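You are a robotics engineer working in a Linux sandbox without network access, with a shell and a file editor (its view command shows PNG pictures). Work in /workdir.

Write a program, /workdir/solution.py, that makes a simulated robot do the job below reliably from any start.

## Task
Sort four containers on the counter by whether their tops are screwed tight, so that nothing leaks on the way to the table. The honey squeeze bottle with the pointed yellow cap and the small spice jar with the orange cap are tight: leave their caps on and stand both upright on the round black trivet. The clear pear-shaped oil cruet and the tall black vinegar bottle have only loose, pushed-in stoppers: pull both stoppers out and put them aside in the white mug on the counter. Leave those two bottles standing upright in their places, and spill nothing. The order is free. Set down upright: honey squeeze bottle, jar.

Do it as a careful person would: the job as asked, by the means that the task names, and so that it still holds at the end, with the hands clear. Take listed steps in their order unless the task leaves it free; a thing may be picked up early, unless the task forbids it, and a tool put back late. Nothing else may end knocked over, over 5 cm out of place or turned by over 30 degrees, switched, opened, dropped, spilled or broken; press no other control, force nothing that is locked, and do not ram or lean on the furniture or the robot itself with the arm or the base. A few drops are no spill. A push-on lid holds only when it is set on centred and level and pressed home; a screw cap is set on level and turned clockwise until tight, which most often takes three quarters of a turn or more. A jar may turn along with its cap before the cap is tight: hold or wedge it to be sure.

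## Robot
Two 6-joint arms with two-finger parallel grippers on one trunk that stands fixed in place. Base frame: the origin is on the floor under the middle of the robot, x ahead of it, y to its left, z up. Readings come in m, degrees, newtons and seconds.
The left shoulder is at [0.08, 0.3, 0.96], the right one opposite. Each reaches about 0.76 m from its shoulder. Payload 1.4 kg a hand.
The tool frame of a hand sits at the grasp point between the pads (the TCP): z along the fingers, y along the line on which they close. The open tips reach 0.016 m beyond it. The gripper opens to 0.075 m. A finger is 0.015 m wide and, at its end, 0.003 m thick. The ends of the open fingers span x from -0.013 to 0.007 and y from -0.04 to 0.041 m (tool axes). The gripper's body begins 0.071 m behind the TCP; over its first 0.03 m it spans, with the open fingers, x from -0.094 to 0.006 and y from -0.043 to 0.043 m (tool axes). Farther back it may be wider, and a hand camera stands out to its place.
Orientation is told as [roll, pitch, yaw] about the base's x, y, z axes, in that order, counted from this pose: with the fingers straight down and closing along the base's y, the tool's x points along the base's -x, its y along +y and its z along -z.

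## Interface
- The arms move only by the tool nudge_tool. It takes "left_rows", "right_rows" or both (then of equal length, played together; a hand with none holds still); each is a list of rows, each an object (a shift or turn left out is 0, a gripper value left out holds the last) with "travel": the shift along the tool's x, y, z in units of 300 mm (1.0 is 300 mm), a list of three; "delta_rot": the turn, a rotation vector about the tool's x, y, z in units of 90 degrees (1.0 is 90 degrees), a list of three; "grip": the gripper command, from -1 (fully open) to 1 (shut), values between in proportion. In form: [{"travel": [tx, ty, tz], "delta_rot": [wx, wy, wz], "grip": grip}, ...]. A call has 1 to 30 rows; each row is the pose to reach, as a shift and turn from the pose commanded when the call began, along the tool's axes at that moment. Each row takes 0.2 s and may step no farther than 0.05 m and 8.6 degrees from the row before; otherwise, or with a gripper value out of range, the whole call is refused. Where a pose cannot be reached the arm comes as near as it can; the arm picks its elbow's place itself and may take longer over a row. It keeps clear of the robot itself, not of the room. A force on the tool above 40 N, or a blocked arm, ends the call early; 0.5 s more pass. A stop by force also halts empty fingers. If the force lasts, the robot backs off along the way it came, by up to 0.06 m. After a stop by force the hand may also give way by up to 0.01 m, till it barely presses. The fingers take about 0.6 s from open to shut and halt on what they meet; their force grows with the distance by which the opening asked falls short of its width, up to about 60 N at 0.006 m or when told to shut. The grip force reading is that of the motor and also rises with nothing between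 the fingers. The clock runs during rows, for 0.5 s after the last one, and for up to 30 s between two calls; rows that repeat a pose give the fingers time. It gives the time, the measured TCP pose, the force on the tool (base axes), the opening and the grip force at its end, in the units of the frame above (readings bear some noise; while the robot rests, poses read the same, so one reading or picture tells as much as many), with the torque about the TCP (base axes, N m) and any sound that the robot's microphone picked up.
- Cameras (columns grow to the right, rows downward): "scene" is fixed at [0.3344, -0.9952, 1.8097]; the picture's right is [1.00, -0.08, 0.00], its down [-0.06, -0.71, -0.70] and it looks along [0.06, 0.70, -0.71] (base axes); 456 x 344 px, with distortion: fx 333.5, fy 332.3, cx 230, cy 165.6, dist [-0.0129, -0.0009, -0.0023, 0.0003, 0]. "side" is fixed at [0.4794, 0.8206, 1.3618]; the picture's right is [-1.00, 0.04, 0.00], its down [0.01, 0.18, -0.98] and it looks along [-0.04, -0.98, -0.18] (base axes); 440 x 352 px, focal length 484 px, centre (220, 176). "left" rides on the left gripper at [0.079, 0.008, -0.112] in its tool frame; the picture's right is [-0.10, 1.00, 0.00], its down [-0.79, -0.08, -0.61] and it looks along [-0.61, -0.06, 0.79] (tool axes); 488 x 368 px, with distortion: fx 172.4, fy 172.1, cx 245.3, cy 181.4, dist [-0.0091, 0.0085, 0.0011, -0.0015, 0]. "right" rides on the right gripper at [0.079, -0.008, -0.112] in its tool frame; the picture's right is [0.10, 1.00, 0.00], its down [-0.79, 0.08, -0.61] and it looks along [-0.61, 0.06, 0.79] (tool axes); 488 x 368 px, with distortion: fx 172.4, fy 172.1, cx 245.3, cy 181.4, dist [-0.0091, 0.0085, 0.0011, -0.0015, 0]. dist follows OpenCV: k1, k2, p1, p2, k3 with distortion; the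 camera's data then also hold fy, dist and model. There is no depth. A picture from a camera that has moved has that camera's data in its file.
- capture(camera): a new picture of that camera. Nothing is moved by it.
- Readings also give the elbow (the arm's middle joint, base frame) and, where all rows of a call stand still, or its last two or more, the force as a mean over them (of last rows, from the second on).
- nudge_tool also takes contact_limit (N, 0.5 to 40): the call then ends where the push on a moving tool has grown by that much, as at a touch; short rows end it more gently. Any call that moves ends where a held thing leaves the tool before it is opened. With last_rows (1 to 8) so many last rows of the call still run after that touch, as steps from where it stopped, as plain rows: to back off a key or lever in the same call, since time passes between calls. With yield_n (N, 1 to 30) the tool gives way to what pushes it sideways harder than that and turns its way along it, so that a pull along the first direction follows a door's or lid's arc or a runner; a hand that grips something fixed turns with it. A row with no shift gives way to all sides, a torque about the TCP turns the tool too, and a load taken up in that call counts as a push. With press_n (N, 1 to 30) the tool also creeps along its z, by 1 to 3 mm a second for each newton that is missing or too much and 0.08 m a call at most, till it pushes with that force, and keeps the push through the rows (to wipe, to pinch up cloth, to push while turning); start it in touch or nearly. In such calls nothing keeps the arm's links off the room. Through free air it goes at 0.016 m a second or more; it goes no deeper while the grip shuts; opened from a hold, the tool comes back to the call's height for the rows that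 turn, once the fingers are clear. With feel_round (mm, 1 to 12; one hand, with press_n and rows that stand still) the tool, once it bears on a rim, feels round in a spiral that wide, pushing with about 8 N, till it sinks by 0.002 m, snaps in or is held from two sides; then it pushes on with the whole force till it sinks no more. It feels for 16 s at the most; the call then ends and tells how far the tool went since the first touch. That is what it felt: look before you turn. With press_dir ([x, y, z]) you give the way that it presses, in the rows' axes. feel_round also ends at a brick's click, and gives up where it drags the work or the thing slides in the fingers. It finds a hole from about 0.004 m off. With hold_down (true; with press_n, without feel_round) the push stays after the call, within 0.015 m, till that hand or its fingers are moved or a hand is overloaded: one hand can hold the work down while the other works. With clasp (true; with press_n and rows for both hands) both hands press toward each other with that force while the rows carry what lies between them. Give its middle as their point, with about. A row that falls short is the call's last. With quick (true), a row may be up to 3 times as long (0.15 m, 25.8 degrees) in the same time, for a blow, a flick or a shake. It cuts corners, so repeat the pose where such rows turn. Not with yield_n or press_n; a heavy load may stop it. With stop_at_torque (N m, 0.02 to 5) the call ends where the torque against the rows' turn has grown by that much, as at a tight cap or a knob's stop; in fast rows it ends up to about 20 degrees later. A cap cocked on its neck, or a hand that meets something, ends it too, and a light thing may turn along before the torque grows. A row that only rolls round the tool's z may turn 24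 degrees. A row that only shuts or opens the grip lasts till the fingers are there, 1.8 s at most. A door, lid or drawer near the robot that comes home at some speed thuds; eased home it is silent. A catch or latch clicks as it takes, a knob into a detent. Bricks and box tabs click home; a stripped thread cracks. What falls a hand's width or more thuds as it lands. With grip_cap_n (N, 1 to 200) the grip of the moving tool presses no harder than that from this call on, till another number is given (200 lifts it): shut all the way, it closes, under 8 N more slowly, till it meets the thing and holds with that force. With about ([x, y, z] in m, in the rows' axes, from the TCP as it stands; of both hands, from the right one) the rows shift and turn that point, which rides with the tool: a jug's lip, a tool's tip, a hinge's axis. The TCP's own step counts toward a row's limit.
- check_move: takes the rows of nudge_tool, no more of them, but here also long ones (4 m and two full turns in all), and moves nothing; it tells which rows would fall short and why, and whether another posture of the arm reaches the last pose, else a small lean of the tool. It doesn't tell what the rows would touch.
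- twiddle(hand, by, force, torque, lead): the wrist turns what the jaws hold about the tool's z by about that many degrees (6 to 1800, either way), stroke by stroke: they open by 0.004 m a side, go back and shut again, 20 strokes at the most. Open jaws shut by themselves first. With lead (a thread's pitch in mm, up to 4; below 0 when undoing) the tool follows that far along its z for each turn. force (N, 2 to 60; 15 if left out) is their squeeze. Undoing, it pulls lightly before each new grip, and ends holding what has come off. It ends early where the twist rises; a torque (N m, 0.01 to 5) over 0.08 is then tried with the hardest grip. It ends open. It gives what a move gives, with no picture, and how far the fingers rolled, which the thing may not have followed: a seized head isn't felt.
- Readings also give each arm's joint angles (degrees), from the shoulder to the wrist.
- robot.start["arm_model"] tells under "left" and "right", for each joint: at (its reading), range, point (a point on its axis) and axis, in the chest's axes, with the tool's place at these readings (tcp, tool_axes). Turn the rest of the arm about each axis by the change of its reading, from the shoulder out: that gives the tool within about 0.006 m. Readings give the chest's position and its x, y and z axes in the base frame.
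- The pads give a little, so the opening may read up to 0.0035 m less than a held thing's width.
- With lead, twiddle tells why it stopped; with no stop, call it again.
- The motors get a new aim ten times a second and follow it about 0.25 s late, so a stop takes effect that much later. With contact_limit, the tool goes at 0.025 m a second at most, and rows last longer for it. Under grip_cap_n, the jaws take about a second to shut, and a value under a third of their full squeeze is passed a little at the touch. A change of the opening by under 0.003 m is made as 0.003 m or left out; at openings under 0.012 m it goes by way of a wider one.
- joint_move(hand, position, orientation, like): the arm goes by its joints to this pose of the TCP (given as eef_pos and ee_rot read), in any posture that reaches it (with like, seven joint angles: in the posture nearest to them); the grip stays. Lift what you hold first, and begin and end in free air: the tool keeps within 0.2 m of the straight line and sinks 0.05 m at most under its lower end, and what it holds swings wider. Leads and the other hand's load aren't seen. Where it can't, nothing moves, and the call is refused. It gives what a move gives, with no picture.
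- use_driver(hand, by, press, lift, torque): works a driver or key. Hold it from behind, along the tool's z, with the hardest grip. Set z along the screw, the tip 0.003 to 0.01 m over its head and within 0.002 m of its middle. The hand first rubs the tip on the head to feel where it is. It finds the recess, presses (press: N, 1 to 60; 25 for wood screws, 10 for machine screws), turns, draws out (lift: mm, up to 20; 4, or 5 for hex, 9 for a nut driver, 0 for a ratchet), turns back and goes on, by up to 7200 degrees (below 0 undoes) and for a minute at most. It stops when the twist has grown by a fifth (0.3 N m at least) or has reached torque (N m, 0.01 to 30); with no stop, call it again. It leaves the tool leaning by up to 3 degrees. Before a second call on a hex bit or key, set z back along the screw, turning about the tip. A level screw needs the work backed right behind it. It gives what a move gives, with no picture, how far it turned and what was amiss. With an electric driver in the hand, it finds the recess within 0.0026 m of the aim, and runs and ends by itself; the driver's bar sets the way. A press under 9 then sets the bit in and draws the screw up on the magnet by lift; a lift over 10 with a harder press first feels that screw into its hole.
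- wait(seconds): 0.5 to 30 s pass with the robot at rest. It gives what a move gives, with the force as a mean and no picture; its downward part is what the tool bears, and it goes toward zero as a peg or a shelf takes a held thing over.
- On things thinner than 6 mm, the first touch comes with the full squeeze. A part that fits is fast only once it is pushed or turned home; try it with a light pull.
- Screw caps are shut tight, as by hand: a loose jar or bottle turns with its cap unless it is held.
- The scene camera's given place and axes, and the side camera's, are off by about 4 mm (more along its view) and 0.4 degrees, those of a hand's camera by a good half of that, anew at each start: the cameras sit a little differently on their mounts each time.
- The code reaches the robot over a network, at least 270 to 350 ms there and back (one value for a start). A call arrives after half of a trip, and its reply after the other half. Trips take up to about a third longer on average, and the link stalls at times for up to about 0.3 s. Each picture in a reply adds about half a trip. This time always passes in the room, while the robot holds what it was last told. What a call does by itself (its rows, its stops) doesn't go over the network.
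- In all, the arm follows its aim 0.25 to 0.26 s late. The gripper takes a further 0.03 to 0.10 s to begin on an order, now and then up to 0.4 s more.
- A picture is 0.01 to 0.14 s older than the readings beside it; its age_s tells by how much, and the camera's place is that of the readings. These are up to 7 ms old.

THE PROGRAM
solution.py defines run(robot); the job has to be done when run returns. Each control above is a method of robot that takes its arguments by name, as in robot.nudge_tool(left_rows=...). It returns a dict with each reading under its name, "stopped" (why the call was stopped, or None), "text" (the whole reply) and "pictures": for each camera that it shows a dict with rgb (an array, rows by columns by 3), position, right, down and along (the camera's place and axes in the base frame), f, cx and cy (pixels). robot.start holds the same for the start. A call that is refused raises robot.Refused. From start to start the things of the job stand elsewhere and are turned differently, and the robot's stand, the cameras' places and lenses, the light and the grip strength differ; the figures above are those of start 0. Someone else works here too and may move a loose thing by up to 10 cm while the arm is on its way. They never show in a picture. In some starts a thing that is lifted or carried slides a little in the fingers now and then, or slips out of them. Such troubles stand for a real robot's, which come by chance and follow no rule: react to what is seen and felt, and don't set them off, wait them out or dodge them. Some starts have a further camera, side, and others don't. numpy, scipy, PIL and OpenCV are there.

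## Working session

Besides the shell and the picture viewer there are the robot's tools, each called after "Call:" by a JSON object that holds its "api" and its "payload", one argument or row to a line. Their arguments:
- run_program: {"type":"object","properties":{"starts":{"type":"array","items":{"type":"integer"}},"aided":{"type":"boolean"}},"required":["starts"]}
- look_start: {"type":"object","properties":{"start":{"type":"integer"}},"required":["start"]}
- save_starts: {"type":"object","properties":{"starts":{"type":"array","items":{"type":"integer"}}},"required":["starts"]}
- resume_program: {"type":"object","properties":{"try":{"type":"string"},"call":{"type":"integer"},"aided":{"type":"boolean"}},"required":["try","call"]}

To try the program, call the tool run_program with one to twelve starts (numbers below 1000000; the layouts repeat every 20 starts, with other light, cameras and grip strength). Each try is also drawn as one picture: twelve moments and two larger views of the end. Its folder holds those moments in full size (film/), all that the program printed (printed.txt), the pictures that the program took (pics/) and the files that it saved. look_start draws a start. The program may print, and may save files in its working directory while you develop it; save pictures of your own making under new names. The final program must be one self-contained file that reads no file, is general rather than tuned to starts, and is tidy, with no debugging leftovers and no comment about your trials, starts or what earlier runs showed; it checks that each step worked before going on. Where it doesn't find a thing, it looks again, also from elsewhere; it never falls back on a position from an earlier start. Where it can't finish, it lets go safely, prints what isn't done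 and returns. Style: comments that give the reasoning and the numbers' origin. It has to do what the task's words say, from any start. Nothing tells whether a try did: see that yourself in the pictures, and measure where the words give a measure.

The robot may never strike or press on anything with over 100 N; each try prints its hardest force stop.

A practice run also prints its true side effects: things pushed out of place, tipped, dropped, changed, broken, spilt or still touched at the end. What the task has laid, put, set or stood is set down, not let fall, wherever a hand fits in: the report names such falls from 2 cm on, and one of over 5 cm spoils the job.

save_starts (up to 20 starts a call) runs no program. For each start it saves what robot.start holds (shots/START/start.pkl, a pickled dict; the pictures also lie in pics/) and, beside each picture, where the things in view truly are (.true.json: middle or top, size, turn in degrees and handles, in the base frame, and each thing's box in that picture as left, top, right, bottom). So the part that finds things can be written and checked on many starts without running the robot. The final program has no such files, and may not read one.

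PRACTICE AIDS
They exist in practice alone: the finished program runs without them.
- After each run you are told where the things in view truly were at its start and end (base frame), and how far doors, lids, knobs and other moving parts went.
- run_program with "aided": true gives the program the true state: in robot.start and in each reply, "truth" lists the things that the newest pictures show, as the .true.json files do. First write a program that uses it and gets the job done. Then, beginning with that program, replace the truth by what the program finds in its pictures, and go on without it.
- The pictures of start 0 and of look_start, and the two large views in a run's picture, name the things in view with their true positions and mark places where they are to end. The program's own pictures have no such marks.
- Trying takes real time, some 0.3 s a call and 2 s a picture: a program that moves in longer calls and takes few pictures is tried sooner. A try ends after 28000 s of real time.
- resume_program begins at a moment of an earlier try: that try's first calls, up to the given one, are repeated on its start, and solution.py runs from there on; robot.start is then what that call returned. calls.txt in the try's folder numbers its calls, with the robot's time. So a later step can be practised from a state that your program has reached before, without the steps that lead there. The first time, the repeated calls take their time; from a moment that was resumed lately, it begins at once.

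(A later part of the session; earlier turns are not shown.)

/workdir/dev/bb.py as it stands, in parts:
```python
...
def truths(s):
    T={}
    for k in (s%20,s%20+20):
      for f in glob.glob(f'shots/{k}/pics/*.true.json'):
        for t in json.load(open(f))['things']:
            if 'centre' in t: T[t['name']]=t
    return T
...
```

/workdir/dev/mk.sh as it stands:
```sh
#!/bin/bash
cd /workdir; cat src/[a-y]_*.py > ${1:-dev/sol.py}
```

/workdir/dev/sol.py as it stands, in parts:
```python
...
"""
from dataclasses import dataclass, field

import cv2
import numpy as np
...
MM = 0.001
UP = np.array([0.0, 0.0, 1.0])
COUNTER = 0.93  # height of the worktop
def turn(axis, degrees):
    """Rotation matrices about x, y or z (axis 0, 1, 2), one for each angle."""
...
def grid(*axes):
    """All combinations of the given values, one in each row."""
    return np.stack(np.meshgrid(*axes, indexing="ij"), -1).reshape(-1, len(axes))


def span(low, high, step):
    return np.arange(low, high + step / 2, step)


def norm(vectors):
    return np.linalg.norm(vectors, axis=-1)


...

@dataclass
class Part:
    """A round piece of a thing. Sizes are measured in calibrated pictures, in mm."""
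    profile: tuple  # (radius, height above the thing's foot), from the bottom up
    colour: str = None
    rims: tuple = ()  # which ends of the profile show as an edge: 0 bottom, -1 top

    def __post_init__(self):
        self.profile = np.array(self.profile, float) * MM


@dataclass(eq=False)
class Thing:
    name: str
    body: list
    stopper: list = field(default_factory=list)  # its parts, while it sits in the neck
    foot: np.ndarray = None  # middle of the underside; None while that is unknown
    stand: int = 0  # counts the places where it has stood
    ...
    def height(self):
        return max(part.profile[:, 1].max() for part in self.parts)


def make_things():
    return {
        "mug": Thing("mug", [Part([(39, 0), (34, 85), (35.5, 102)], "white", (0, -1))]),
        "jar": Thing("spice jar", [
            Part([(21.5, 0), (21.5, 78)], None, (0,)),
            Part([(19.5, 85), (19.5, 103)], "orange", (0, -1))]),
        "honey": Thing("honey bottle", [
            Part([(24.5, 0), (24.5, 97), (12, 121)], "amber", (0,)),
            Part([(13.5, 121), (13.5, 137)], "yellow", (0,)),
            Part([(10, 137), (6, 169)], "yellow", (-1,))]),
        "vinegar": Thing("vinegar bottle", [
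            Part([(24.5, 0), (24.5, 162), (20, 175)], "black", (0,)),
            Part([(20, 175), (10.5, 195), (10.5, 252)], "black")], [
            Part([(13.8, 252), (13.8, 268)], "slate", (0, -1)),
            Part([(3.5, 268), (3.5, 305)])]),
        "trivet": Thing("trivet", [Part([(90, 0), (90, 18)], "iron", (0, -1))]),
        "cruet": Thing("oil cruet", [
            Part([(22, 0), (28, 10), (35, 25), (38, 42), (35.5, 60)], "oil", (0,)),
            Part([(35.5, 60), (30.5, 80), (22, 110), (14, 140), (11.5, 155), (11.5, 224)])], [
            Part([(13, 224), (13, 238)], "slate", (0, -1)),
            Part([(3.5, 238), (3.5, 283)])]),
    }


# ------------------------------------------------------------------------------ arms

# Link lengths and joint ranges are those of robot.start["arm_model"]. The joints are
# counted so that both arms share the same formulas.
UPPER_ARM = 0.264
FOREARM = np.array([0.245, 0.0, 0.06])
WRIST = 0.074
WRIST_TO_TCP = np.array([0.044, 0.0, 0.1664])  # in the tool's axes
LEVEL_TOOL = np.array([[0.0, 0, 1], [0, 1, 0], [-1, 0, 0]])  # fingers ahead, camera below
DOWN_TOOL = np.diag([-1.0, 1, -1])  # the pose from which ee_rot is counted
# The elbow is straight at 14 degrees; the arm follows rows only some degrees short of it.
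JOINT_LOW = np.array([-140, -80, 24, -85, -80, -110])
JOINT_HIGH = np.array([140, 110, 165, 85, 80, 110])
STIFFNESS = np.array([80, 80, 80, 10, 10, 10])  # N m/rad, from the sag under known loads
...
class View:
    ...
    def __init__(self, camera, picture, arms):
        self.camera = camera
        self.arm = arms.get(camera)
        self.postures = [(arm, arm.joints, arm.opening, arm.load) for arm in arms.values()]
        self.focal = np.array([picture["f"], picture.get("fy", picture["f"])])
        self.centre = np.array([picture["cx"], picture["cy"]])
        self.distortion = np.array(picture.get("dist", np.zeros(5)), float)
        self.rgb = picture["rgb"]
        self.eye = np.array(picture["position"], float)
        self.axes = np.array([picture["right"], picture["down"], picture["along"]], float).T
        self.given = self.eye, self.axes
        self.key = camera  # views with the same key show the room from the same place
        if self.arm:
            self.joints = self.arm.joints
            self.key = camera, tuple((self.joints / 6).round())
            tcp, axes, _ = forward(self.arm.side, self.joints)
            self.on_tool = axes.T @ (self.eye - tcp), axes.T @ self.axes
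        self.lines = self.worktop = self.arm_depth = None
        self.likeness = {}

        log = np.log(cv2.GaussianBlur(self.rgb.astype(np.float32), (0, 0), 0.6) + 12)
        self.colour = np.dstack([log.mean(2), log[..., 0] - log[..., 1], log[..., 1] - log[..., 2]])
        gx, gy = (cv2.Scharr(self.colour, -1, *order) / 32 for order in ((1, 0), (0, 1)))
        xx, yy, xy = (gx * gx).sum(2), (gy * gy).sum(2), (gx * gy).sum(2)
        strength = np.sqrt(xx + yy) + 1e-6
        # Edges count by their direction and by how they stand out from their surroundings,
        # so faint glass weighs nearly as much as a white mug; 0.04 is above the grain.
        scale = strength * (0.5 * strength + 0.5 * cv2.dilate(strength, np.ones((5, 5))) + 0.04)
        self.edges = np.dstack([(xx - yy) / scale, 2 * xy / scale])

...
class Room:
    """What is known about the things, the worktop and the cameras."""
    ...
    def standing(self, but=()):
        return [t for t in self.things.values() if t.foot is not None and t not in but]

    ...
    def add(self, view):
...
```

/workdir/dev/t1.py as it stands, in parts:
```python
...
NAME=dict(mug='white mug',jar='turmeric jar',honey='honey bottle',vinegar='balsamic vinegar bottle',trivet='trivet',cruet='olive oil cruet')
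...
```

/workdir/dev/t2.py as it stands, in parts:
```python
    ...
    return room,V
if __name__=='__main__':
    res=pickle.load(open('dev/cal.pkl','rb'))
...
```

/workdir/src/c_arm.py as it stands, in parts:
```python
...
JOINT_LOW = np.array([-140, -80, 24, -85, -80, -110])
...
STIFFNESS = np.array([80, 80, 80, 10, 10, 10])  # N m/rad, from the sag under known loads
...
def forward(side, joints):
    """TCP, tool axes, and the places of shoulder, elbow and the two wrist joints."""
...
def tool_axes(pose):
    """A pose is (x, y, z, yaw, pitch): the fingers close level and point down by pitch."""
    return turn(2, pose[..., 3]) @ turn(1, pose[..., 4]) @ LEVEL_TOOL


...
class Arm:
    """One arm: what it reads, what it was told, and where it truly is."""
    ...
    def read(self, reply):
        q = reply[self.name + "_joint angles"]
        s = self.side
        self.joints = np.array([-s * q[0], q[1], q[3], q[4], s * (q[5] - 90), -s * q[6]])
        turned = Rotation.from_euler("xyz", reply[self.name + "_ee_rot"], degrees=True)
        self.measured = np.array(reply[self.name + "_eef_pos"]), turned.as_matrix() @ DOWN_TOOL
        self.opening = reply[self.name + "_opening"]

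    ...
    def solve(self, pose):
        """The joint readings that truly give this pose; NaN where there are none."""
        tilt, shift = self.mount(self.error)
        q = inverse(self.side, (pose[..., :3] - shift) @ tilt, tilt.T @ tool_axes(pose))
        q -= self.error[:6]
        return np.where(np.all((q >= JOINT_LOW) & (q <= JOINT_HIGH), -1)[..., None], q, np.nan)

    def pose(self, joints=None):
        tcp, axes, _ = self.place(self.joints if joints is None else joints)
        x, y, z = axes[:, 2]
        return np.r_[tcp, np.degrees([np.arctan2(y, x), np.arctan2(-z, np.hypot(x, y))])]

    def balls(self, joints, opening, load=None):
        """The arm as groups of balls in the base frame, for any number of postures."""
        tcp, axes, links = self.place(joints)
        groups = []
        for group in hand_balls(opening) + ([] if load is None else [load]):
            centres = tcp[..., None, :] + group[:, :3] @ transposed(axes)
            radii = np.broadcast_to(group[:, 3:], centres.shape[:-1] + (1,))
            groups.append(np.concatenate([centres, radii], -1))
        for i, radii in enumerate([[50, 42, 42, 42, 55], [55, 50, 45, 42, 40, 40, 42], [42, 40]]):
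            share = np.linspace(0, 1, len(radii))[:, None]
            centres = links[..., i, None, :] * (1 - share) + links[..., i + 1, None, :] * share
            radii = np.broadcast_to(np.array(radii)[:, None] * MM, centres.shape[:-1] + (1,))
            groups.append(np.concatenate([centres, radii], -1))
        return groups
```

```bash
cd /workdir
python - <<'E'
s=open('/workdir/src/b_things.py').read()
s=s.replace('''@dataclass(eq=False)
class Thing:
    name: str
    body: list
    stopper: list = field(default_factory=list)  # its parts, while it sits in the neck
''','''@dataclass
class Grip:
    """How a thing is taken from the side."""
    heights: tuple  # of the TCP above the thing's foot, the better first
    pitches: tuple
    force: float


@dataclass(eq=False)
class Thing:
    name: str
    body: list
    stopper: list = field(default_factory=list)  # its parts, while it sits in the neck
    grip: Grip = None
    hollow: float = 0.0  # inner radius
''')
s=s.replace('''        return max(part.profile[:, 1].max() for part in self.parts)

''','''        return max(part.profile[:, 1].max() for part in self.parts)

    @property
    def profile(self):
        return np.vstack([part.profile for part in self.parts])

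    def width(self, height):
        """What the fingers meet: their pads reach from 7 mm under the TCP to 13 mm over it."""
        radii, heights = self.profile.T
        return 2 * np.interp(height + span(-0.007, 0.013, MM), heights, radii).max()

    def balls(self, low=0.0):
        """Its surface from a height upward, as rings of small balls about its foot."""
        radii, heights = self.profile.T
        z, angle = grid(np.linspace(low, self.height, 12), np.radians(span(0, 315, 45))).T
        r = np.interp(z + 1e-6, heights, radii)
        return np.c_[r * np.cos(angle), r * np.sin(angle), z, np.full(len(z), MM)]

    def distance(self, points):
        """From points to its surface, negative inside; points are taken from its foot."""
        table = distance_table(tuple(map(tuple, self.profile)), self.hollow)
        row = np.clip(points[..., 2] / MM + 100.5, 0, 599).astype(int)
        column = np.minimum(norm(points[..., :2]) / MM + 0.5, 249).astype(int)
        distance = table[row, column]
        if self.handle is not None:
            for ball in HANDLE @ turn(2, self.handle).T:
                distance = np.minimum(distance, norm(points - ball) - 0.010)
        return distance


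HANDLE = np.array([(46, 0, 84), (60, 0, 82), (67, 0, 67), (65, 0, 50), (57, 0, 36),
                   (46, 0, 28)]) * MM  # the middle line of the mug's handle


@lru_cache
def distance_table(profile, hollow):
    """Distances to a round thing in 1 mm steps of height (from -0.1 m) and radius."""
    corners = np.array([(0, 0), *profile, (0, profile[-1][1])]) / MM + (0, 100)
    solid = cv2.fillPoly(np.zeros((600, 250), np.uint8), [corners.round().astype(np.int32)], 1)
    solid[110:, :round(hollow / MM)] = 0
    outside, inside = (cv2.distanceTransform(s, cv2.DIST_L2, 0) for s in (1 - solid, solid))
    return (outside - inside) * MM

''')
s=s.replace('''def make_things():
    return {
        "mug": Thing("mug", [Part([(39, 0), (34, 85), (35.5, 102)], "white", (0, -1))]),''','''def make_things():
    """The things of the job, the ones that are easiest to see first."""
    # The hand's camera hangs 0.1 m under a level hand, so low grips need a steep one. The
    # bottles are held 0.11 m under their stoppers, which leaves room for the other hand.
    pitches = (0, 5, 10, 15, 22, 30, 38, 46)
    return {
        "mug": Thing("mug", [Part([(39, 0), (34, 85), (35.5, 102)], "white", (0, -1))],
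                     hollow=0.029),''')
s=s.replace('''"orange", (0, -1))]),''','''"orange", (0, -1))],
            grip=Grip((0.058, 0.090), pitches, 25)),''')
s=s.replace('''"yellow", (-1,))]),''','''"yellow", (-1,))],
            grip=Grip((0.070, 0.084), pitches, 15)),  # gently: it is made to be squeezed''')
s=s.replace('''            Part([(3.5, 268), (3.5, 305)])]),''','''            Part([(3.5, 268), (3.5, 305)])],
            grip=Grip((0.140,), (0, 6, 12), 45)),''')
s=s.replace('''            Part([(3.5, 238), (3.5, 283)])]),''','''            Part([(3.5, 238), (3.5, 283)])],
            grip=Grip((0.115,), (0, 6, 12), 45)),''')
open('/workdir/src/b_things.py','w').write(s)
s=open('/workdir/src/a_head.py').read()
s=s.replace("from dataclasses import dataclass, field\n","from dataclasses import dataclass, field\nfrom functools import lru_cache\n")
open('/workdir/src/a_head.py','w').write(s)
s=open('/workdir/src/c_arm.py').read()
s=s.replace('''    def balls(self, joints''','''    def braced(self, joints, force):
        """The joints to ask for so that the soft arm stays at these and lifts with force."""
        steps = np.asarray(joints)[..., None, :] + 0.5 * np.eye(6)
        rise = forward(self.side, steps)[0][..., 2] - forward(self.side, steps - np.eye(6))[0][..., 2]
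        return joints + np.degrees(np.degrees(rise) * force / STIFFNESS)

    def balls(self, joints''')
open('/workdir/src/c_arm.py','w').write(s)
E
cat > src/f_plan.py <<'E'
# -------------------------------------------------------------------------- planning

OPEN = 0.075
DEEP = 0.006  # the TCP goes this far past a thing's axis, so that the pads' middles hold it
AMPLE = 0.025  # more clearance than this gains nothing: the places are good to about 5 mm
TIGHT = 0.005
POSE_SCALE = np.array([1, 1, 1, 0.004, 0.004])  # a degree counts as much as 4 mm
# Ways to come at a thing: from how far back and how far up. From 0.08 m back the open
# fingertips are still 3 cm short of it, and the camera sees it between them.
APPROACHES = ((0.08, 0.0), (0.08, 0.04), (0.05, 0.07))
HARDEST_PULL = 32  # push fits hold up to about 25 N; the arm's friction takes some more
COLLAR_PITCHES = (0, 5, 10, 15)  # at the stoppers' height the arms reach only near level


class Trouble(Exception):
    """A step did not go as planned; the message tells what was seen or felt."""


@dataclass
class Grasp:
    arm: Arm
    foot: np.ndarray  # of the thing
    height: float
    pose: np.ndarray
    before: np.ndarray  # the pose from which the hand comes in a straight line
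    merit: float  # the clearance, less something for an awkward posture


def shifted(pose, shift):
    return pose + np.r_[shift, 0, 0]


def between(first, last, count):
    share = np.linspace(0, 1, count)[:, None]
    return first[..., None, :] * (1 - share) + last[..., None, :] * share


def in_tool(balls, pose):
    """Balls of the base frame as a hand at this pose would carry them."""
    return np.c_[(balls[:, :3] - pose[:3]) @ tool_axes(pose), balls[:, 3]]


def box_distance(*gaps):
    """Distance to a block that is open to all other sides, from the gaps to its faces."""
    gaps = np.array(gaps)
    return np.sqrt((np.maximum(gaps, 0) ** 2).sum(0)) + np.minimum(gaps.max(0), 0)


def arm_distance(balls, others):
    """From each ball to the nearest of the others."""
    gaps, nearest = cKDTree(others[:, :3]).query(balls[..., :3], 4, distance_upper_bound=0.16)
    return (gaps - np.r_[others[:, 3], 0][nearest]).min(-1) - balls[..., 3]


class Planner:
    """Chooses grasps and ways that keep clear of everything known."""

    def __init__(self, room):
        self.room = room
        self.random = np.random.default_rng(0)

    def other(self, arm):
        return next(a for a in self.room.arms.values() if a is not arm)

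    def clearance(self, arm, joints, opening, load=None, without=(), target=None, alone=False):
        """The least gap between an arm and its surroundings, for each posture.

        The target is a thing that the fingers are meant to come close to. Things in
        `without` are taken as gone, and so is the other arm if alone is set.
        """
        room = self.room
        reachable = ~np.isnan(joints).any(-1)
        least = np.full(reachable.shape, -1.0)
        if not reachable.any():
            return least
        balls = np.concatenate(arm.balls(joints[reachable], opening, load), -2)
        x, _, z, radius = np.moveaxis(balls, -1, 0)
        # Heights are known better than places, so flat tops may be passed more closely.
        gap = box_distance(room.edge - x, z - COUNTER) + 0.010
        # From the worktop's edge, the dishes begin at 0.28 m, the appliances behind them at
        # 0.34 m, and the microwave's shelf, 0.38 m above the worktop, at 0.24 m.
        back = max([room.edge + 0.28] + [t.foot[0] + t.radius + 0.02 for t in room.standing()])
        gap = np.minimum(gap, box_distance(back - x, z - COUNTER - 0.06))
        gap = np.minimum(gap, back + 0.06 - x)
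        gap = np.minimum(gap, box_distance(room.edge + 0.24 - x, COUNTER + 0.38 - z))
        for thing in room.standing(but=without):
            allowance = 0.012 if thing is target else 0.008 if thing.height < 0.03 else 0
            gap = np.minimum(gap, thing.distance(balls[..., :3] - thing.foot) + allowance)
        gap -= radius
        if not alone:
            other = self.other(arm)
            others = np.vstack(other.balls(other.joints, other.opening, other.load))
            gap = np.minimum(gap, arm_distance(balls, others))
        least[reachable] = gap.min(-1)
        return least

    @staticmethod
    def awkwardness(joints):
        """A price, in metres of clearance, for a nearly straight elbow and a twisted wrist."""
        return MM * (0.4 * np.maximum(45 - joints[..., 2], 0) + 0.03 * abs(joints[..., 4])
                     + 0.3 * np.maximum(joints[..., 3] - 75, 0))

    def grasps(self, arm, thing, foot, heights, pitches, opening=OPEN, approaches=APPROACHES):
        """The ways in which an arm can take a thing that stands at foot, the best first."""
        bearing = np.degrees(np.arctan2(foot[1] - 0.3 * arm.side, foot[0] - 0.06))
        height, pitch, yaw, way = grid(
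            heights, pitches, bearing + span(-60, 60, 10), np.arange(len(approaches))).T
        ahead = turn(2, yaw)[..., 0]
        back, up = np.array(approaches)[way.astype(int)].T
        poses = np.c_[foot + DEEP * ahead + height[:, None] * UP, yaw, pitch]
        before = poses + np.c_[up[:, None] * UP - back[:, None] * ahead, np.zeros((len(yaw), 2))]
        joints = arm.solve(between(poses, before, 5))
        joints[np.isnan(joints).any((1, 2))] = np.nan
        kept, thing.foot = thing.foot, foot
        gap = self.clearance(arm, joints, opening, target=thing, alone=True).min(1)
        thing.foot = kept
        merit = (np.minimum(gap, AMPLE) - self.awkwardness(joints[:, 0]) - 0.03 * up
                 - 0.004 * (height != heights[0]))
        return [Grasp(arm, foot, height[i], poses[i], before[i], merit[i])
                for i in np.argsort(-merit) if gap[i] > TIGHT]

    def free_spots(self, thing, near):
        """Places on the bare front of the worktop, the nearest first."""
        room = self.room
        spots = grid(room.edge + span(0.075, 0.225, 0.03), span(-0.3, 0.3, 0.03), [COUNTER])
        # Only between the things is the worktop known to be bare: the stove lies beside it.
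        sides = [t.foot[1] for t in room.standing()]
        spots = spots[(spots[:, 1] > min(sides)) & (spots[:, 1] < max(sides))]
        for other in room.standing(but=[thing]):
            spots = spots[other.distance(spots - other.foot + min(0.06, other.height) * UP)
                          > thing.radius + 0.035]
        return spots[np.argsort(norm(spots - near))]

    def carries(self, thing, spots):
        """Pairs of a grasp and a way to set the thing down with it, the best first.

        Spots are pairs of a foot and a price. A hand keeps its pitch from one to the
        other, so the thing stays upright; it may turn, as the things are round.
        """
        grip, pairs = thing.grip, []
        for arm in self.room.arms.values():
            picks = {}
            for pick in self.grasps(arm, thing, thing.foot, grip.heights, grip.pitches):
                picks.setdefault((pick.height, pick.pose[4]), pick)
            for foot, price in spots if picks else ():
                done = set()
                for put in self.grasps(arm, thing, foot, grip.heights, grip.pitches,
                                       thing.radius * 2 + 0.02):
                    key = put.height, put.pose[4]
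                    if key in picks and key not in done:
                        done.add(key)
                        merits = picks[key].merit, put.merit
                        pairs.append((min(merits) + 0.3 * max(merits) - price, picks[key], put))
        return [pair[1:] for pair in sorted(pairs, key=lambda pair: -pair[0])]

    def trivet_spots(self, thing):
        """35 mm from the middle, two things stand well apart and well inside the rim.

        The first goes to the far side, where it isn't in the way of the second.
        """
        trivet = self.room.things["trivet"]
        outward = trivet.foot - [0.06, -0.3, 0]
        spots = []
        for angle in span(-150, 180, 30):
            offset = turn(2, angle) @ np.r_[outward[:2], 0] * 0.035 / norm(outward[:2])
            foot = trivet.foot + offset + trivet.height * UP
            gap = min(norm(other.foot[:2] - foot[:2]) - other.radius - thing.radius
                      for other in self.room.standing(but=[thing, trivet]))
            if gap > 0.012:
                spots.append((foot, 0.004 * abs(angle) / 180 + max(0.03 - gap, 0)))
        return spots

    def pulls(self, holder, bottle, spot):
        """Grasps of the other hand at a bottle's stopper, with room to spring up."""
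        puller, collar = self.other(holder), bottle.stopper[0].profile
        grasps = self.grasps(puller, bottle, spot, (collar[:, 1].mean() - 0.003,),
                             COLLAR_PITCHES, 0.06, APPROACHES[:2])
        if not grasps:
            return []
        # When the stopper gives, the soft arm jumps to where it was told to be.
        joints = puller.solve(np.array([grasp.pose for grasp in grasps]))
        jump = between(joints, puller.braced(joints, HARDEST_PULL), 8)
        load = in_tool(bottle.balls(collar[0, 1]) + np.r_[spot, 0], grasps[0].pose)
        gaps = self.clearance(puller, jump, 0.027, load, [bottle], alone=True).min(1)
        fit = (gaps > 0.010) & (jump[:, -1, 2] > 18) & (jump[:, -1, 3] > JOINT_LOW[3])
        return [grasp for grasp, good in zip(grasps, fit) if good]

    def team(self, holds, pulls):
        """Of these grasps of the two hands, the pair that goes together best."""
        best = None
        if holds and pulls:
            puller = pulls[0].arm
            ways = puller.solve(np.array([between(p.pose, p.before, 3) for p in pulls]))
            balls = np.concatenate(puller.balls(ways, 0.06), -2)
            for hold in holds:
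                others = np.vstack(hold.arm.balls(hold.arm.solve(hold.pose), 0.05))
                for pull, gap in zip(pulls, arm_distance(balls, others).min((1, 2))):
                    # Hands at less than a right angle hide the stopper from the camera.
                    apart = abs(pull.pose[3] - hold.pose[3])
                    merit = min(gap, pull.merit, hold.merit) - 0.0001 * max(90 - apart, 0)
                    if gap > 0.010 and (best is None or merit > best[0]):
                        best = merit, hold, pull
        return best

    def uncorkings(self, bottle):
        """Plans of (pick, hold, pull), the best first.

        Where only one arm reaches a bottle, it brings the bottle to a spot that both
        reach: pick is its grasp at the bottle's place, hold the same grasp at the spot.
        """
        grip, plans = bottle.grip, []
        for holder in self.room.arms.values():
            picks = {}
            grasps = self.grasps(holder, bottle, bottle.foot, grip.heights, grip.pitches)
            for pick in grasps:
                picks.setdefault(pick.pose[4], pick)
            if not picks or not len(self.releases(self.other(holder))):
                continue
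            here = self.team(grasps[:40], self.pulls(holder, bottle, bottle.foot))
            if here:
                plans.append((here[0], here[1], here[1], here[2]))
            for spot in self.free_spots(bottle, bottle.foot):
                price = 0.008 + 0.04 * norm(spot - bottle.foot)
                if sum(plan[0] > AMPLE - 0.003 - price for plan in plans) >= 2:
                    break
                pulls = self.pulls(holder, bottle, spot)
                holds = pulls and self.grasps(holder, bottle, spot, grip.heights, list(picks),
                                              0.05, [(0, 0)])
                there = self.team(holds[:20], pulls)
                if there:
                    pick = picks[there[1].pose[4]]
                    plans.append((min(there[0], pick.merit) - price, pick, there[1], there[2]))
        return [plan[1:] for plan in sorted(plans, key=lambda plan: -plan[0])]

    def releases(self, arm, alone=True):
        """Poses that hold a stopper as deep in the mug as the fingers fit, the best first."""
        mug = self.room.things["mug"]
        bearing = np.degrees(np.arctan2(mug.foot[1] - 0.3 * arm.side, mug.foot[0] - 0.06))
        height, pitch, yaw = grid(span(-0.010, 0.025, 0.005), span(5, 65, 10),
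                                  bearing + span(-60, 60, 15)).T
        # In a steep hand the spout leans forward, so the collar stays 8 mm short of the middle.
        short = 0.008 * np.sin(np.radians(pitch))[:, None] * turn(2, yaw)[..., 0]
        poses = np.c_[mug.foot + (mug.height + height[:, None]) * UP - short, yaw, pitch]
        joints = arm.solve(between(poses, shifted(poses, 0.05 * UP), 3))
        gap = self.clearance(arm, joints, 0.038, target=mug, alone=alone).min(1)
        merit = np.minimum(gap, 0.02) - 0.4 * height - self.awkwardness(joints[:, 0])
        order = np.argsort(-merit)
        return poses[order[gap[order] > 0.015]]

    def route(self, arm, start, goal, opening, load=None, upright=False, **scene):
        """Poses from start to goal with straight, free ways between them; or None.

        With upright the pitch is kept and the way stays low, so that a thing that slips
        hasn't far to fall. Ways are tried shortest first, through a cloud of free poses.
        """
        def gaps(poses):
            return self.clearance(arm, arm.solve(poses), opening, load, **scene)

        ends = np.array([start, goal])
        end_gaps = gaps(ends) - 0.002
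        if end_gaps[1] < -0.5:
            return None
        cloud = between(start, goal, 1500) + self.random.normal(size=(1500, 5)) * (
            [0.09, 0.07, 0.02, 22, 0] if upright else [0.09, 0.07, 0.07, 22, 12])
        cloud[:, 2] = np.maximum(cloud[:, 2], ends[:, 2].min())
        steps = grid([0, 0.04, 0.08, 0.14], [0, 0.03, 0.07, 0.12])[1:]
        near_ends = [shifted(end, up * UP - back * turn(2, end[3])[:, 0])
                     for end in ends for back, up in steps]
        cloud = np.vstack([near_ends, self.random.permutation(cloud)])
        cloud_gaps = gaps(cloud)

        for margin in (0.020, 0.012, TIGHT):
            def needed(poses):  # near an end that is tighter than the margin, less will do
                away = norm((poses[:, None] - ends) * POSE_SCALE)
                return np.minimum(margin, (end_gaps + 0.15 * away).min(1))

            nodes = np.vstack([ends, cloud[cloud_gaps > needed(cloud)][:220]])
            cost = norm((nodes[:, None] - nodes) * POSE_SCALE) + 0.03
            if upright:
                lift = np.maximum(nodes[:, 2] - ends[:, 2].max(), 0)
                cost *= 1 + (lift[:, None] + lift) / 0.03
            free = set()
            for _ in range(500):
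                total, came_from = dijkstra(cost, indices=0, return_predecessors=True)
                if np.isinf(total[1]):
                    break
                way = [1]
                while way[0]:
                    way.insert(0, came_from[way[0]])
                for a, b in zip(way, way[1:]):
                    if (a, b) not in free:
                        count = int(norm((nodes[a] - nodes[b]) * POSE_SCALE) / 0.012) + 3
                        poses = between(nodes[a], nodes[b], count)[1:]
                        if np.any(gaps(poses) < needed(poses)):
                            cost[a, b] = cost[b, a] = 0  # no edge
                            break
                        free.add((a, b))
                else:
                    return nodes[way]
        return None


E
dev/mk.sh; cat > dev/t3.py <<'E'
from t1 import *
off=pickle.load(open('dev/off.pkl','rb')); off[5]=np.array([0,0.2,0])
def setup(s):
    arms={'left':Arm('left',1),'right':Arm('right',-1)}; room=Room(arms); T=truths(s); room.edge=0.355+off[s][0]
    for k,th in room.things.items(): room.put(th,foot(T,NAME[k]))
    room.things['mug'].handle=T['white mug']['yaw']+180
    for a in arms.values(): a.home=np.array([0.29,0.3*a.side,1.18,0,48]); a.joints=a.solve(a.home); a.opening=0.0
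    return room,Planner(room),arms
def G(g): return f'{g.arm.name[0]} h{g.height*1000:.0f} y{g.pose[3]:.0f} p{g.pose[4]:.0f} m{g.merit*1000:.0f}'
def L(r): return 'NONE' if r is None else f'{len(r)}/{np.ptp(r[:,2])*1000:.0f}'
if __name__=='__main__':
  for s in range(20):
    room,pl,arms=setup(s); t0=time.time(); line=f'{s}'
    for k in ('honey','jar'):
        th=room.things[k]; C=pl.carries(th,pl.trivet_spots(th))
        if not C: line+=f' | {k} NO'; continue
        a,b=C[0]; r1=pl.route(a.arm,a.arm.home,a.before,OPEN); load=in_tool(th.balls()+np.r_[th.foot,0],a.pose)
        r2=pl.route(a.arm,shifted(a.pose,0.03*UP),shifted(b.pose,0.014*UP),0.045,load,True,without=[th])
        line+=f' | {k} {G(a)} > {G(b)} {L(r1)} {L(r2)}'; room.put(th,b.foot)
    print(line,round(time.time()-t0,1)); line='   '; t0=time.time()
    for k in ('vinegar','cruet'):
        th=room.things[k]; C=pl.uncorkings(th)
        if not C: line+=f' | {k} NO'; continue
        a,b,c=C[0]; r1=pl.route(a.arm,a.arm.home,a.before,OPEN); load=in_tool(th.balls()+np.r_[th.foot,0],a.pose)
        r2=pl.route(a.arm,shifted(a.pose,0.012*UP),shifted(b.pose,0.012*UP),0.045,load,True,without=[th])
        keep=th.foot; th.foot=b.foot; a.arm.joints=a.arm.solve(b.pose); a.arm.opening=0.05
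        r3=pl.route(c.arm,c.arm.home,c.before,0.06); rel=pl.releases(c.arm,False)
        line+=f' | {k[:3]} {G(a)} > {norm(a.foot-b.foot)*100:.0f}cm {G(b)} + {G(c)} {L(r1)} {L(r2)} {L(r3)} mug '+(f'z{(rel[0,2]-1.032)*1000:.0f} p{rel[0,4]:.0f}' if len(rel) else 'later')
        th.foot=keep; th.stopper=[]; a.arm.joints=a.arm.solve(a.arm.home)
    print(line,round(time.time()-t0,1))
E
python dev/t3.py
```

```text
0 | honey r h84 y50 p30 m18 > r h84 y-33 p30 m17 3/166 2/2 | jar r h58 y65 p46 m12 > r h58 y-33 p46 m20 3/152 3/2 2.9
    | vin l h140 y-44 p0 m24 > 0cm l h140 y-44 p0 m24 + r h257 y44 p15 m24 2/110 2/0 2/7 mug z15 p5 | cru l h115 y-70 p6 m23 > 0cm l h115 y-70 p6 m23 + r h228 y69 p0 m24 2/135 2/0 2/22 mug z15 p5 25.8
1 | honey r h70 y21 p22 m24 > r h70 y7 p22 m21 2/180 2/2 | jar l h90 y-20 p10 m9 > l h90 y-27 p10 m11 4/90 3/2 9.0
    | vin r h140 y25 p0 m21 > 0cm r h140 y25 p0 m21 + l h257 y-50 p15 m22 2/110 2/0 2/47 mug later | cru l h115 y13 p0 m25 > 33cm l h115 y-31 p0 m14 + r h228 y55 p0 m22 2/135 4/9 2/22 mug z15 p5 18.0
2 | honey l h84 y24 p10 m4 > l h84 y-30 p10 m16 2/126 2/2 | jar l h90 y40 p5 m-0 > l h90 y5 p5 m16 3/120 4/2 1.8
    | vinegar NO | cruet NO 0.1
3 | honey r h70 y24 p22 m22 > r h70 y-22 p22 m21 2/140 2/2 | jar r h58 y-24 p46 m21 > r h58 y-22 p46 m20 3/152 3/2 5.5
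    | vin r h140 y37 p0 m24 > 0cm r h140 y37 p0 m24 + l h257 y-59 p15 m24 2/110 2/0 2/7 mug later | cru l h115 y-3 p0 m21 > 8cm l h115 y-18 p0 m14 + r h228 y71 p0 m19 2/135 2/0 2/22 mug z15 p5 20.0
4 | honey r h70 y10 p22 m24 > r h70 y-28 p22 m21 2/180 2/2 | jar r h90 y53 p15 m14 > r h90 y-28 p15 m17 3/160 3/2 2.9
    | vin l h140 y-41 p0 m24 > 0cm l h140 y-41 p0 m24 + r h257 y53 p15 m24 2/110 2/0 2/7 mug z15 p5 | cru l h115 y-30 p0 m24 > 0cm l h115 y-30 p0 m24 + r h228 y62 p15 m25 2/135 2/0 2/22 mug z15 p5 20.1
5 | honey r h84 y21 p30 m13 > r h84 y-1 p30 m17 2/126 2/2 | jar r h58 y16 p30 m22 > r h58 y-1 p30 m20 2/122 NONE 11.8
    | vin l h140 y-20 p0 m24 > 0cm l h140 y-20 p0 m24 + r h257 y71 p10 m24 2/110 2/0 2/7 mug z15 p5 | cru l h115 y-2 p6 m25 > 10cm l h115 y-44 p6 m13 + r h228 y64 p0 m21 2/135 2/0 2/22 mug z15 p5 12.1
6 | honey r h70 y24 p22 m21 > r h70 y-18 p22 m21 2/110 2/2 | jar r h90 y64 p15 m13 > r h90 y-18 p15 m17 3/160 3/2 2.9
    | vin r h140 y46 p0 m24 > 0cm r h140 y46 p0 m24 + l h257 y-45 p15 m24 2/110 2/0 2/7 mug later | cru r h115 y4 p0 m21 > 0cm r h115 y4 p0 m21 + l h228 y-73 p15 m22 2/135 2/0 2/18 mug later 10.9
7 | honey r h84 y-12 p30 m15 > r h84 y-10 p30 m17 2/96 4/2 | jar r h90 y58 p10 m14 > r h90 y-10 p10 m17 3/160 4/2 7.6
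    | vin l h140 y-33 p0 m24 > 0cm l h140 y-33 p0 m24 + r h257 y67 p0 m24 2/110 2/0 2/7 mug z15 p5 | cru r h115 y50 p0 m21 > 0cm r h115 y50 p0 m21 + l h228 y-45 p15 m23 2/135 2/0 2/22 mug z20 p25 17.9
8 | honey r h84 y31 p30 m9 > r h84 y-8 p30 m17 2/96 2/2 | jar r h58 y12 p30 m25 > r h58 y-8 p30 m20 2/192 3/2 2.5
    | vin r h140 y61 p0 m23 > 0cm r h140 y61 p0 m23 + l h257 y-33 p5 m25 2/110 2/0 2/7 mug later | cru l h115 y-7 p0 m21 > 12cm l h115 y-17 p0 m14 + r h228 y72 p0 m18 2/135 2/0 2/22 mug z15 p5 8.6
9 | honey r h84 y46 p15 m10 > r h84 y10 p15 m17 2/126 2/2 | jar l h90 y-28 p5 m1 > l h90 y-10 p5 m13 3/90 NONE 10.7
    | vin l h140 y-8 p6 m24 > 23cm l h140 y-31 p6 m12 + r h257 y61 p10 m24 2/110 NONE 2/7 mug later | cru l h115 y4 p0 m21 > 17cm l h115 y-31 p0 m13 + r h228 y57 p0 m22 2/135 3/0 2/22 mug z15 p5 16.7
10 | honey r h84 y56 p22 m17 > r h84 y-23 p22 m17 2/166 2/2 | jar r h90 y20 p15 m16 > r h90 y-23 p15 m17 2/120 3/2 2.9
    | vin l h140 y-38 p0 m24 > 0cm l h140 y-38 p0 m24 + r h257 y52 p15 m24 2/110 2/0 2/7 mug z15 p5 | cru l h115 y-22 p0 m23 > 0cm l h115 y-22 p0 m23 + r h228 y73 p10 m24 2/135 2/0 2/22 mug z15 p5 18.8
11 | honey r h84 y13 p10 m7 > r h84 y47 p10 m15 2/126 2/2 | jar r h90 y40 p5 m-6 > r h90 y-3 p5 m17 3/120 2/2 1.9
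    | vin r h140 y41 p0 m21 > 0cm r h140 y41 p0 m21 + l h257 y-51 p0 m22 2/40 2/0 2/7 mug later | cru l h115 y6 p0 m21 > 21cm l h115 y-26 p0 m14 + r h228 y61 p0 m20 2/135 2/0 2/22 mug z15 p5 7.6
12 | honey r h84 y64 p22 m12 > r h84 y-19 p22 m17 2/166 2/2 | jar r h90 y-18 p46 m16 > r h90 y-19 p46 m17 2/90 2/2 2.4
    | vin r h140 y35 p0 m24 > 0cm r h140 y35 p0 m24 + l h257 y-55 p15 m24 2/110 2/0 2/7 mug later | cru l h115 y-5 p0 m21 > 9cm l h115 y-31 p0 m13 + r h228 y57 p0 m19 2/135 2/0 2/22 mug z15 p5 16.2
13 | honey r h70 y35 p22 m24 > r h70 y6 p22 m21 2/180 2/2 | jar l h90 y52 p10 m-2 > l h90 y-28 p10 m9 2/120 2/2 2.2
    | vin l h140 y60 p0 m20 > 21cm l h140 y-20 p0 m12 + r h257 y70 p0 m21 2/40 3/0 2/7 mug later | cru l h115 y9 p0 m25 > 28cm l h115 y-24 p0 m14 + r h228 y70 p10 m24 2/135 3/0 2/22 mug later 20.3
14 | honey r h84 y0 p30 m20 > r h84 y2 p30 m17 2/166 2/2 | jar r h90 y38 p30 m19 > r h90 y2 p30 m17 2/90 3/2 3.3
    | vin l h140 y-31 p0 m24 > 0cm l h140 y-31 p0 m24 + r h257 y61 p5 m24 2/110 2/0 2/7 mug z15 p5 | cru l h115 y6 p0 m21 > 15cm l h115 y-18 p0 m14 + r h228 y72 p0 m22 2/135 2/0 2/22 mug z15 p5 8.4
15 | honey r h70 y16 p22 m24 > r h70 y-11 p22 m21 2/180 2/2 | jar r h90 y16 p15 m21 > r h90 y-11 p15 m17 2/160 3/2 2.6
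    | vin r h140 y69 p0 m22 > 0cm r h140 y69 p0 m22 + l h257 y-25 p5 m25 2/110 2/0 2/7 mug z15 p5 | cru r h115 y18 p0 m19 > 0cm r h115 y18 p0 m19 + l h228 y-66 p5 m23 2/95 2/0 2/22 mug later 9.5
16 | honey r h70 y33 p38 m7 > r h70 y-11 p38 m11 2/110 2/2 | jar r h58 y4 p38 m22 > r h58 y-11 p38 m20 2/122 3/2 8.2
    | vin l h140 y-26 p0 m24 > 0cm l h140 y-26 p0 m24 + r h257 y69 p10 m24 2/110 2/0 2/7 mug z15 p5 | cru l h115 y1 p0 m21 > 12cm l h115 y-31 p0 m13 + r h228 y47 p0 m22 2/135 2/0 2/22 mug z15 p5 11.3
17 | honey NO | jar NO 0.0
    | vin r h140 y51 p0 m24 > 0cm r h140 y51 p0 m24 + l h257 y-45 p15 m24 2/110 2/0 2/7 mug later | cru l h115 y-2 p6 m25 > 23cm l h115 y-25 p6 m14 + r h228 y85 p0 m17 2/135 4/0 2/22 mug z15 p5 11.2
18 | honey r h70 y38 p22 m24 > r h70 y1 p22 m21 2/180 2/2 | jar NO 1.9
    | vin r h140 y34 p0 m21 > 0cm r h140 y34 p0 m21 + l h257 y-60 p10 m22 2/110 2/0 2/47 mug later | cru l h115 y8 p6 m25 > 35cm l h115 y-45 p6 m13 + r h228 y59 p0 m18 2/135 NONE 2/22 mug z10 p35 25.6
19 | honey r h70 y13 p22 m16 > r h70 y-23 p22 m21 2/180 2/2 | jar r h58 y63 p46 m24 > r h58 y-23 p46 m20 2/192 2/2 2.6
    | vin l h140 y-41 p0 m24 > 0cm l h140 y-41 p0 m24 + r h257 y57 p5 m24 2/110 2/0 2/7 mug z15 p5 | cru l h115 y-10 p0 m21 > 6cm l h115 y-33 p0 m13 + r h228 y53 p0 m19 2/135 2/0 2/22 mug z15 p5 18.1
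```

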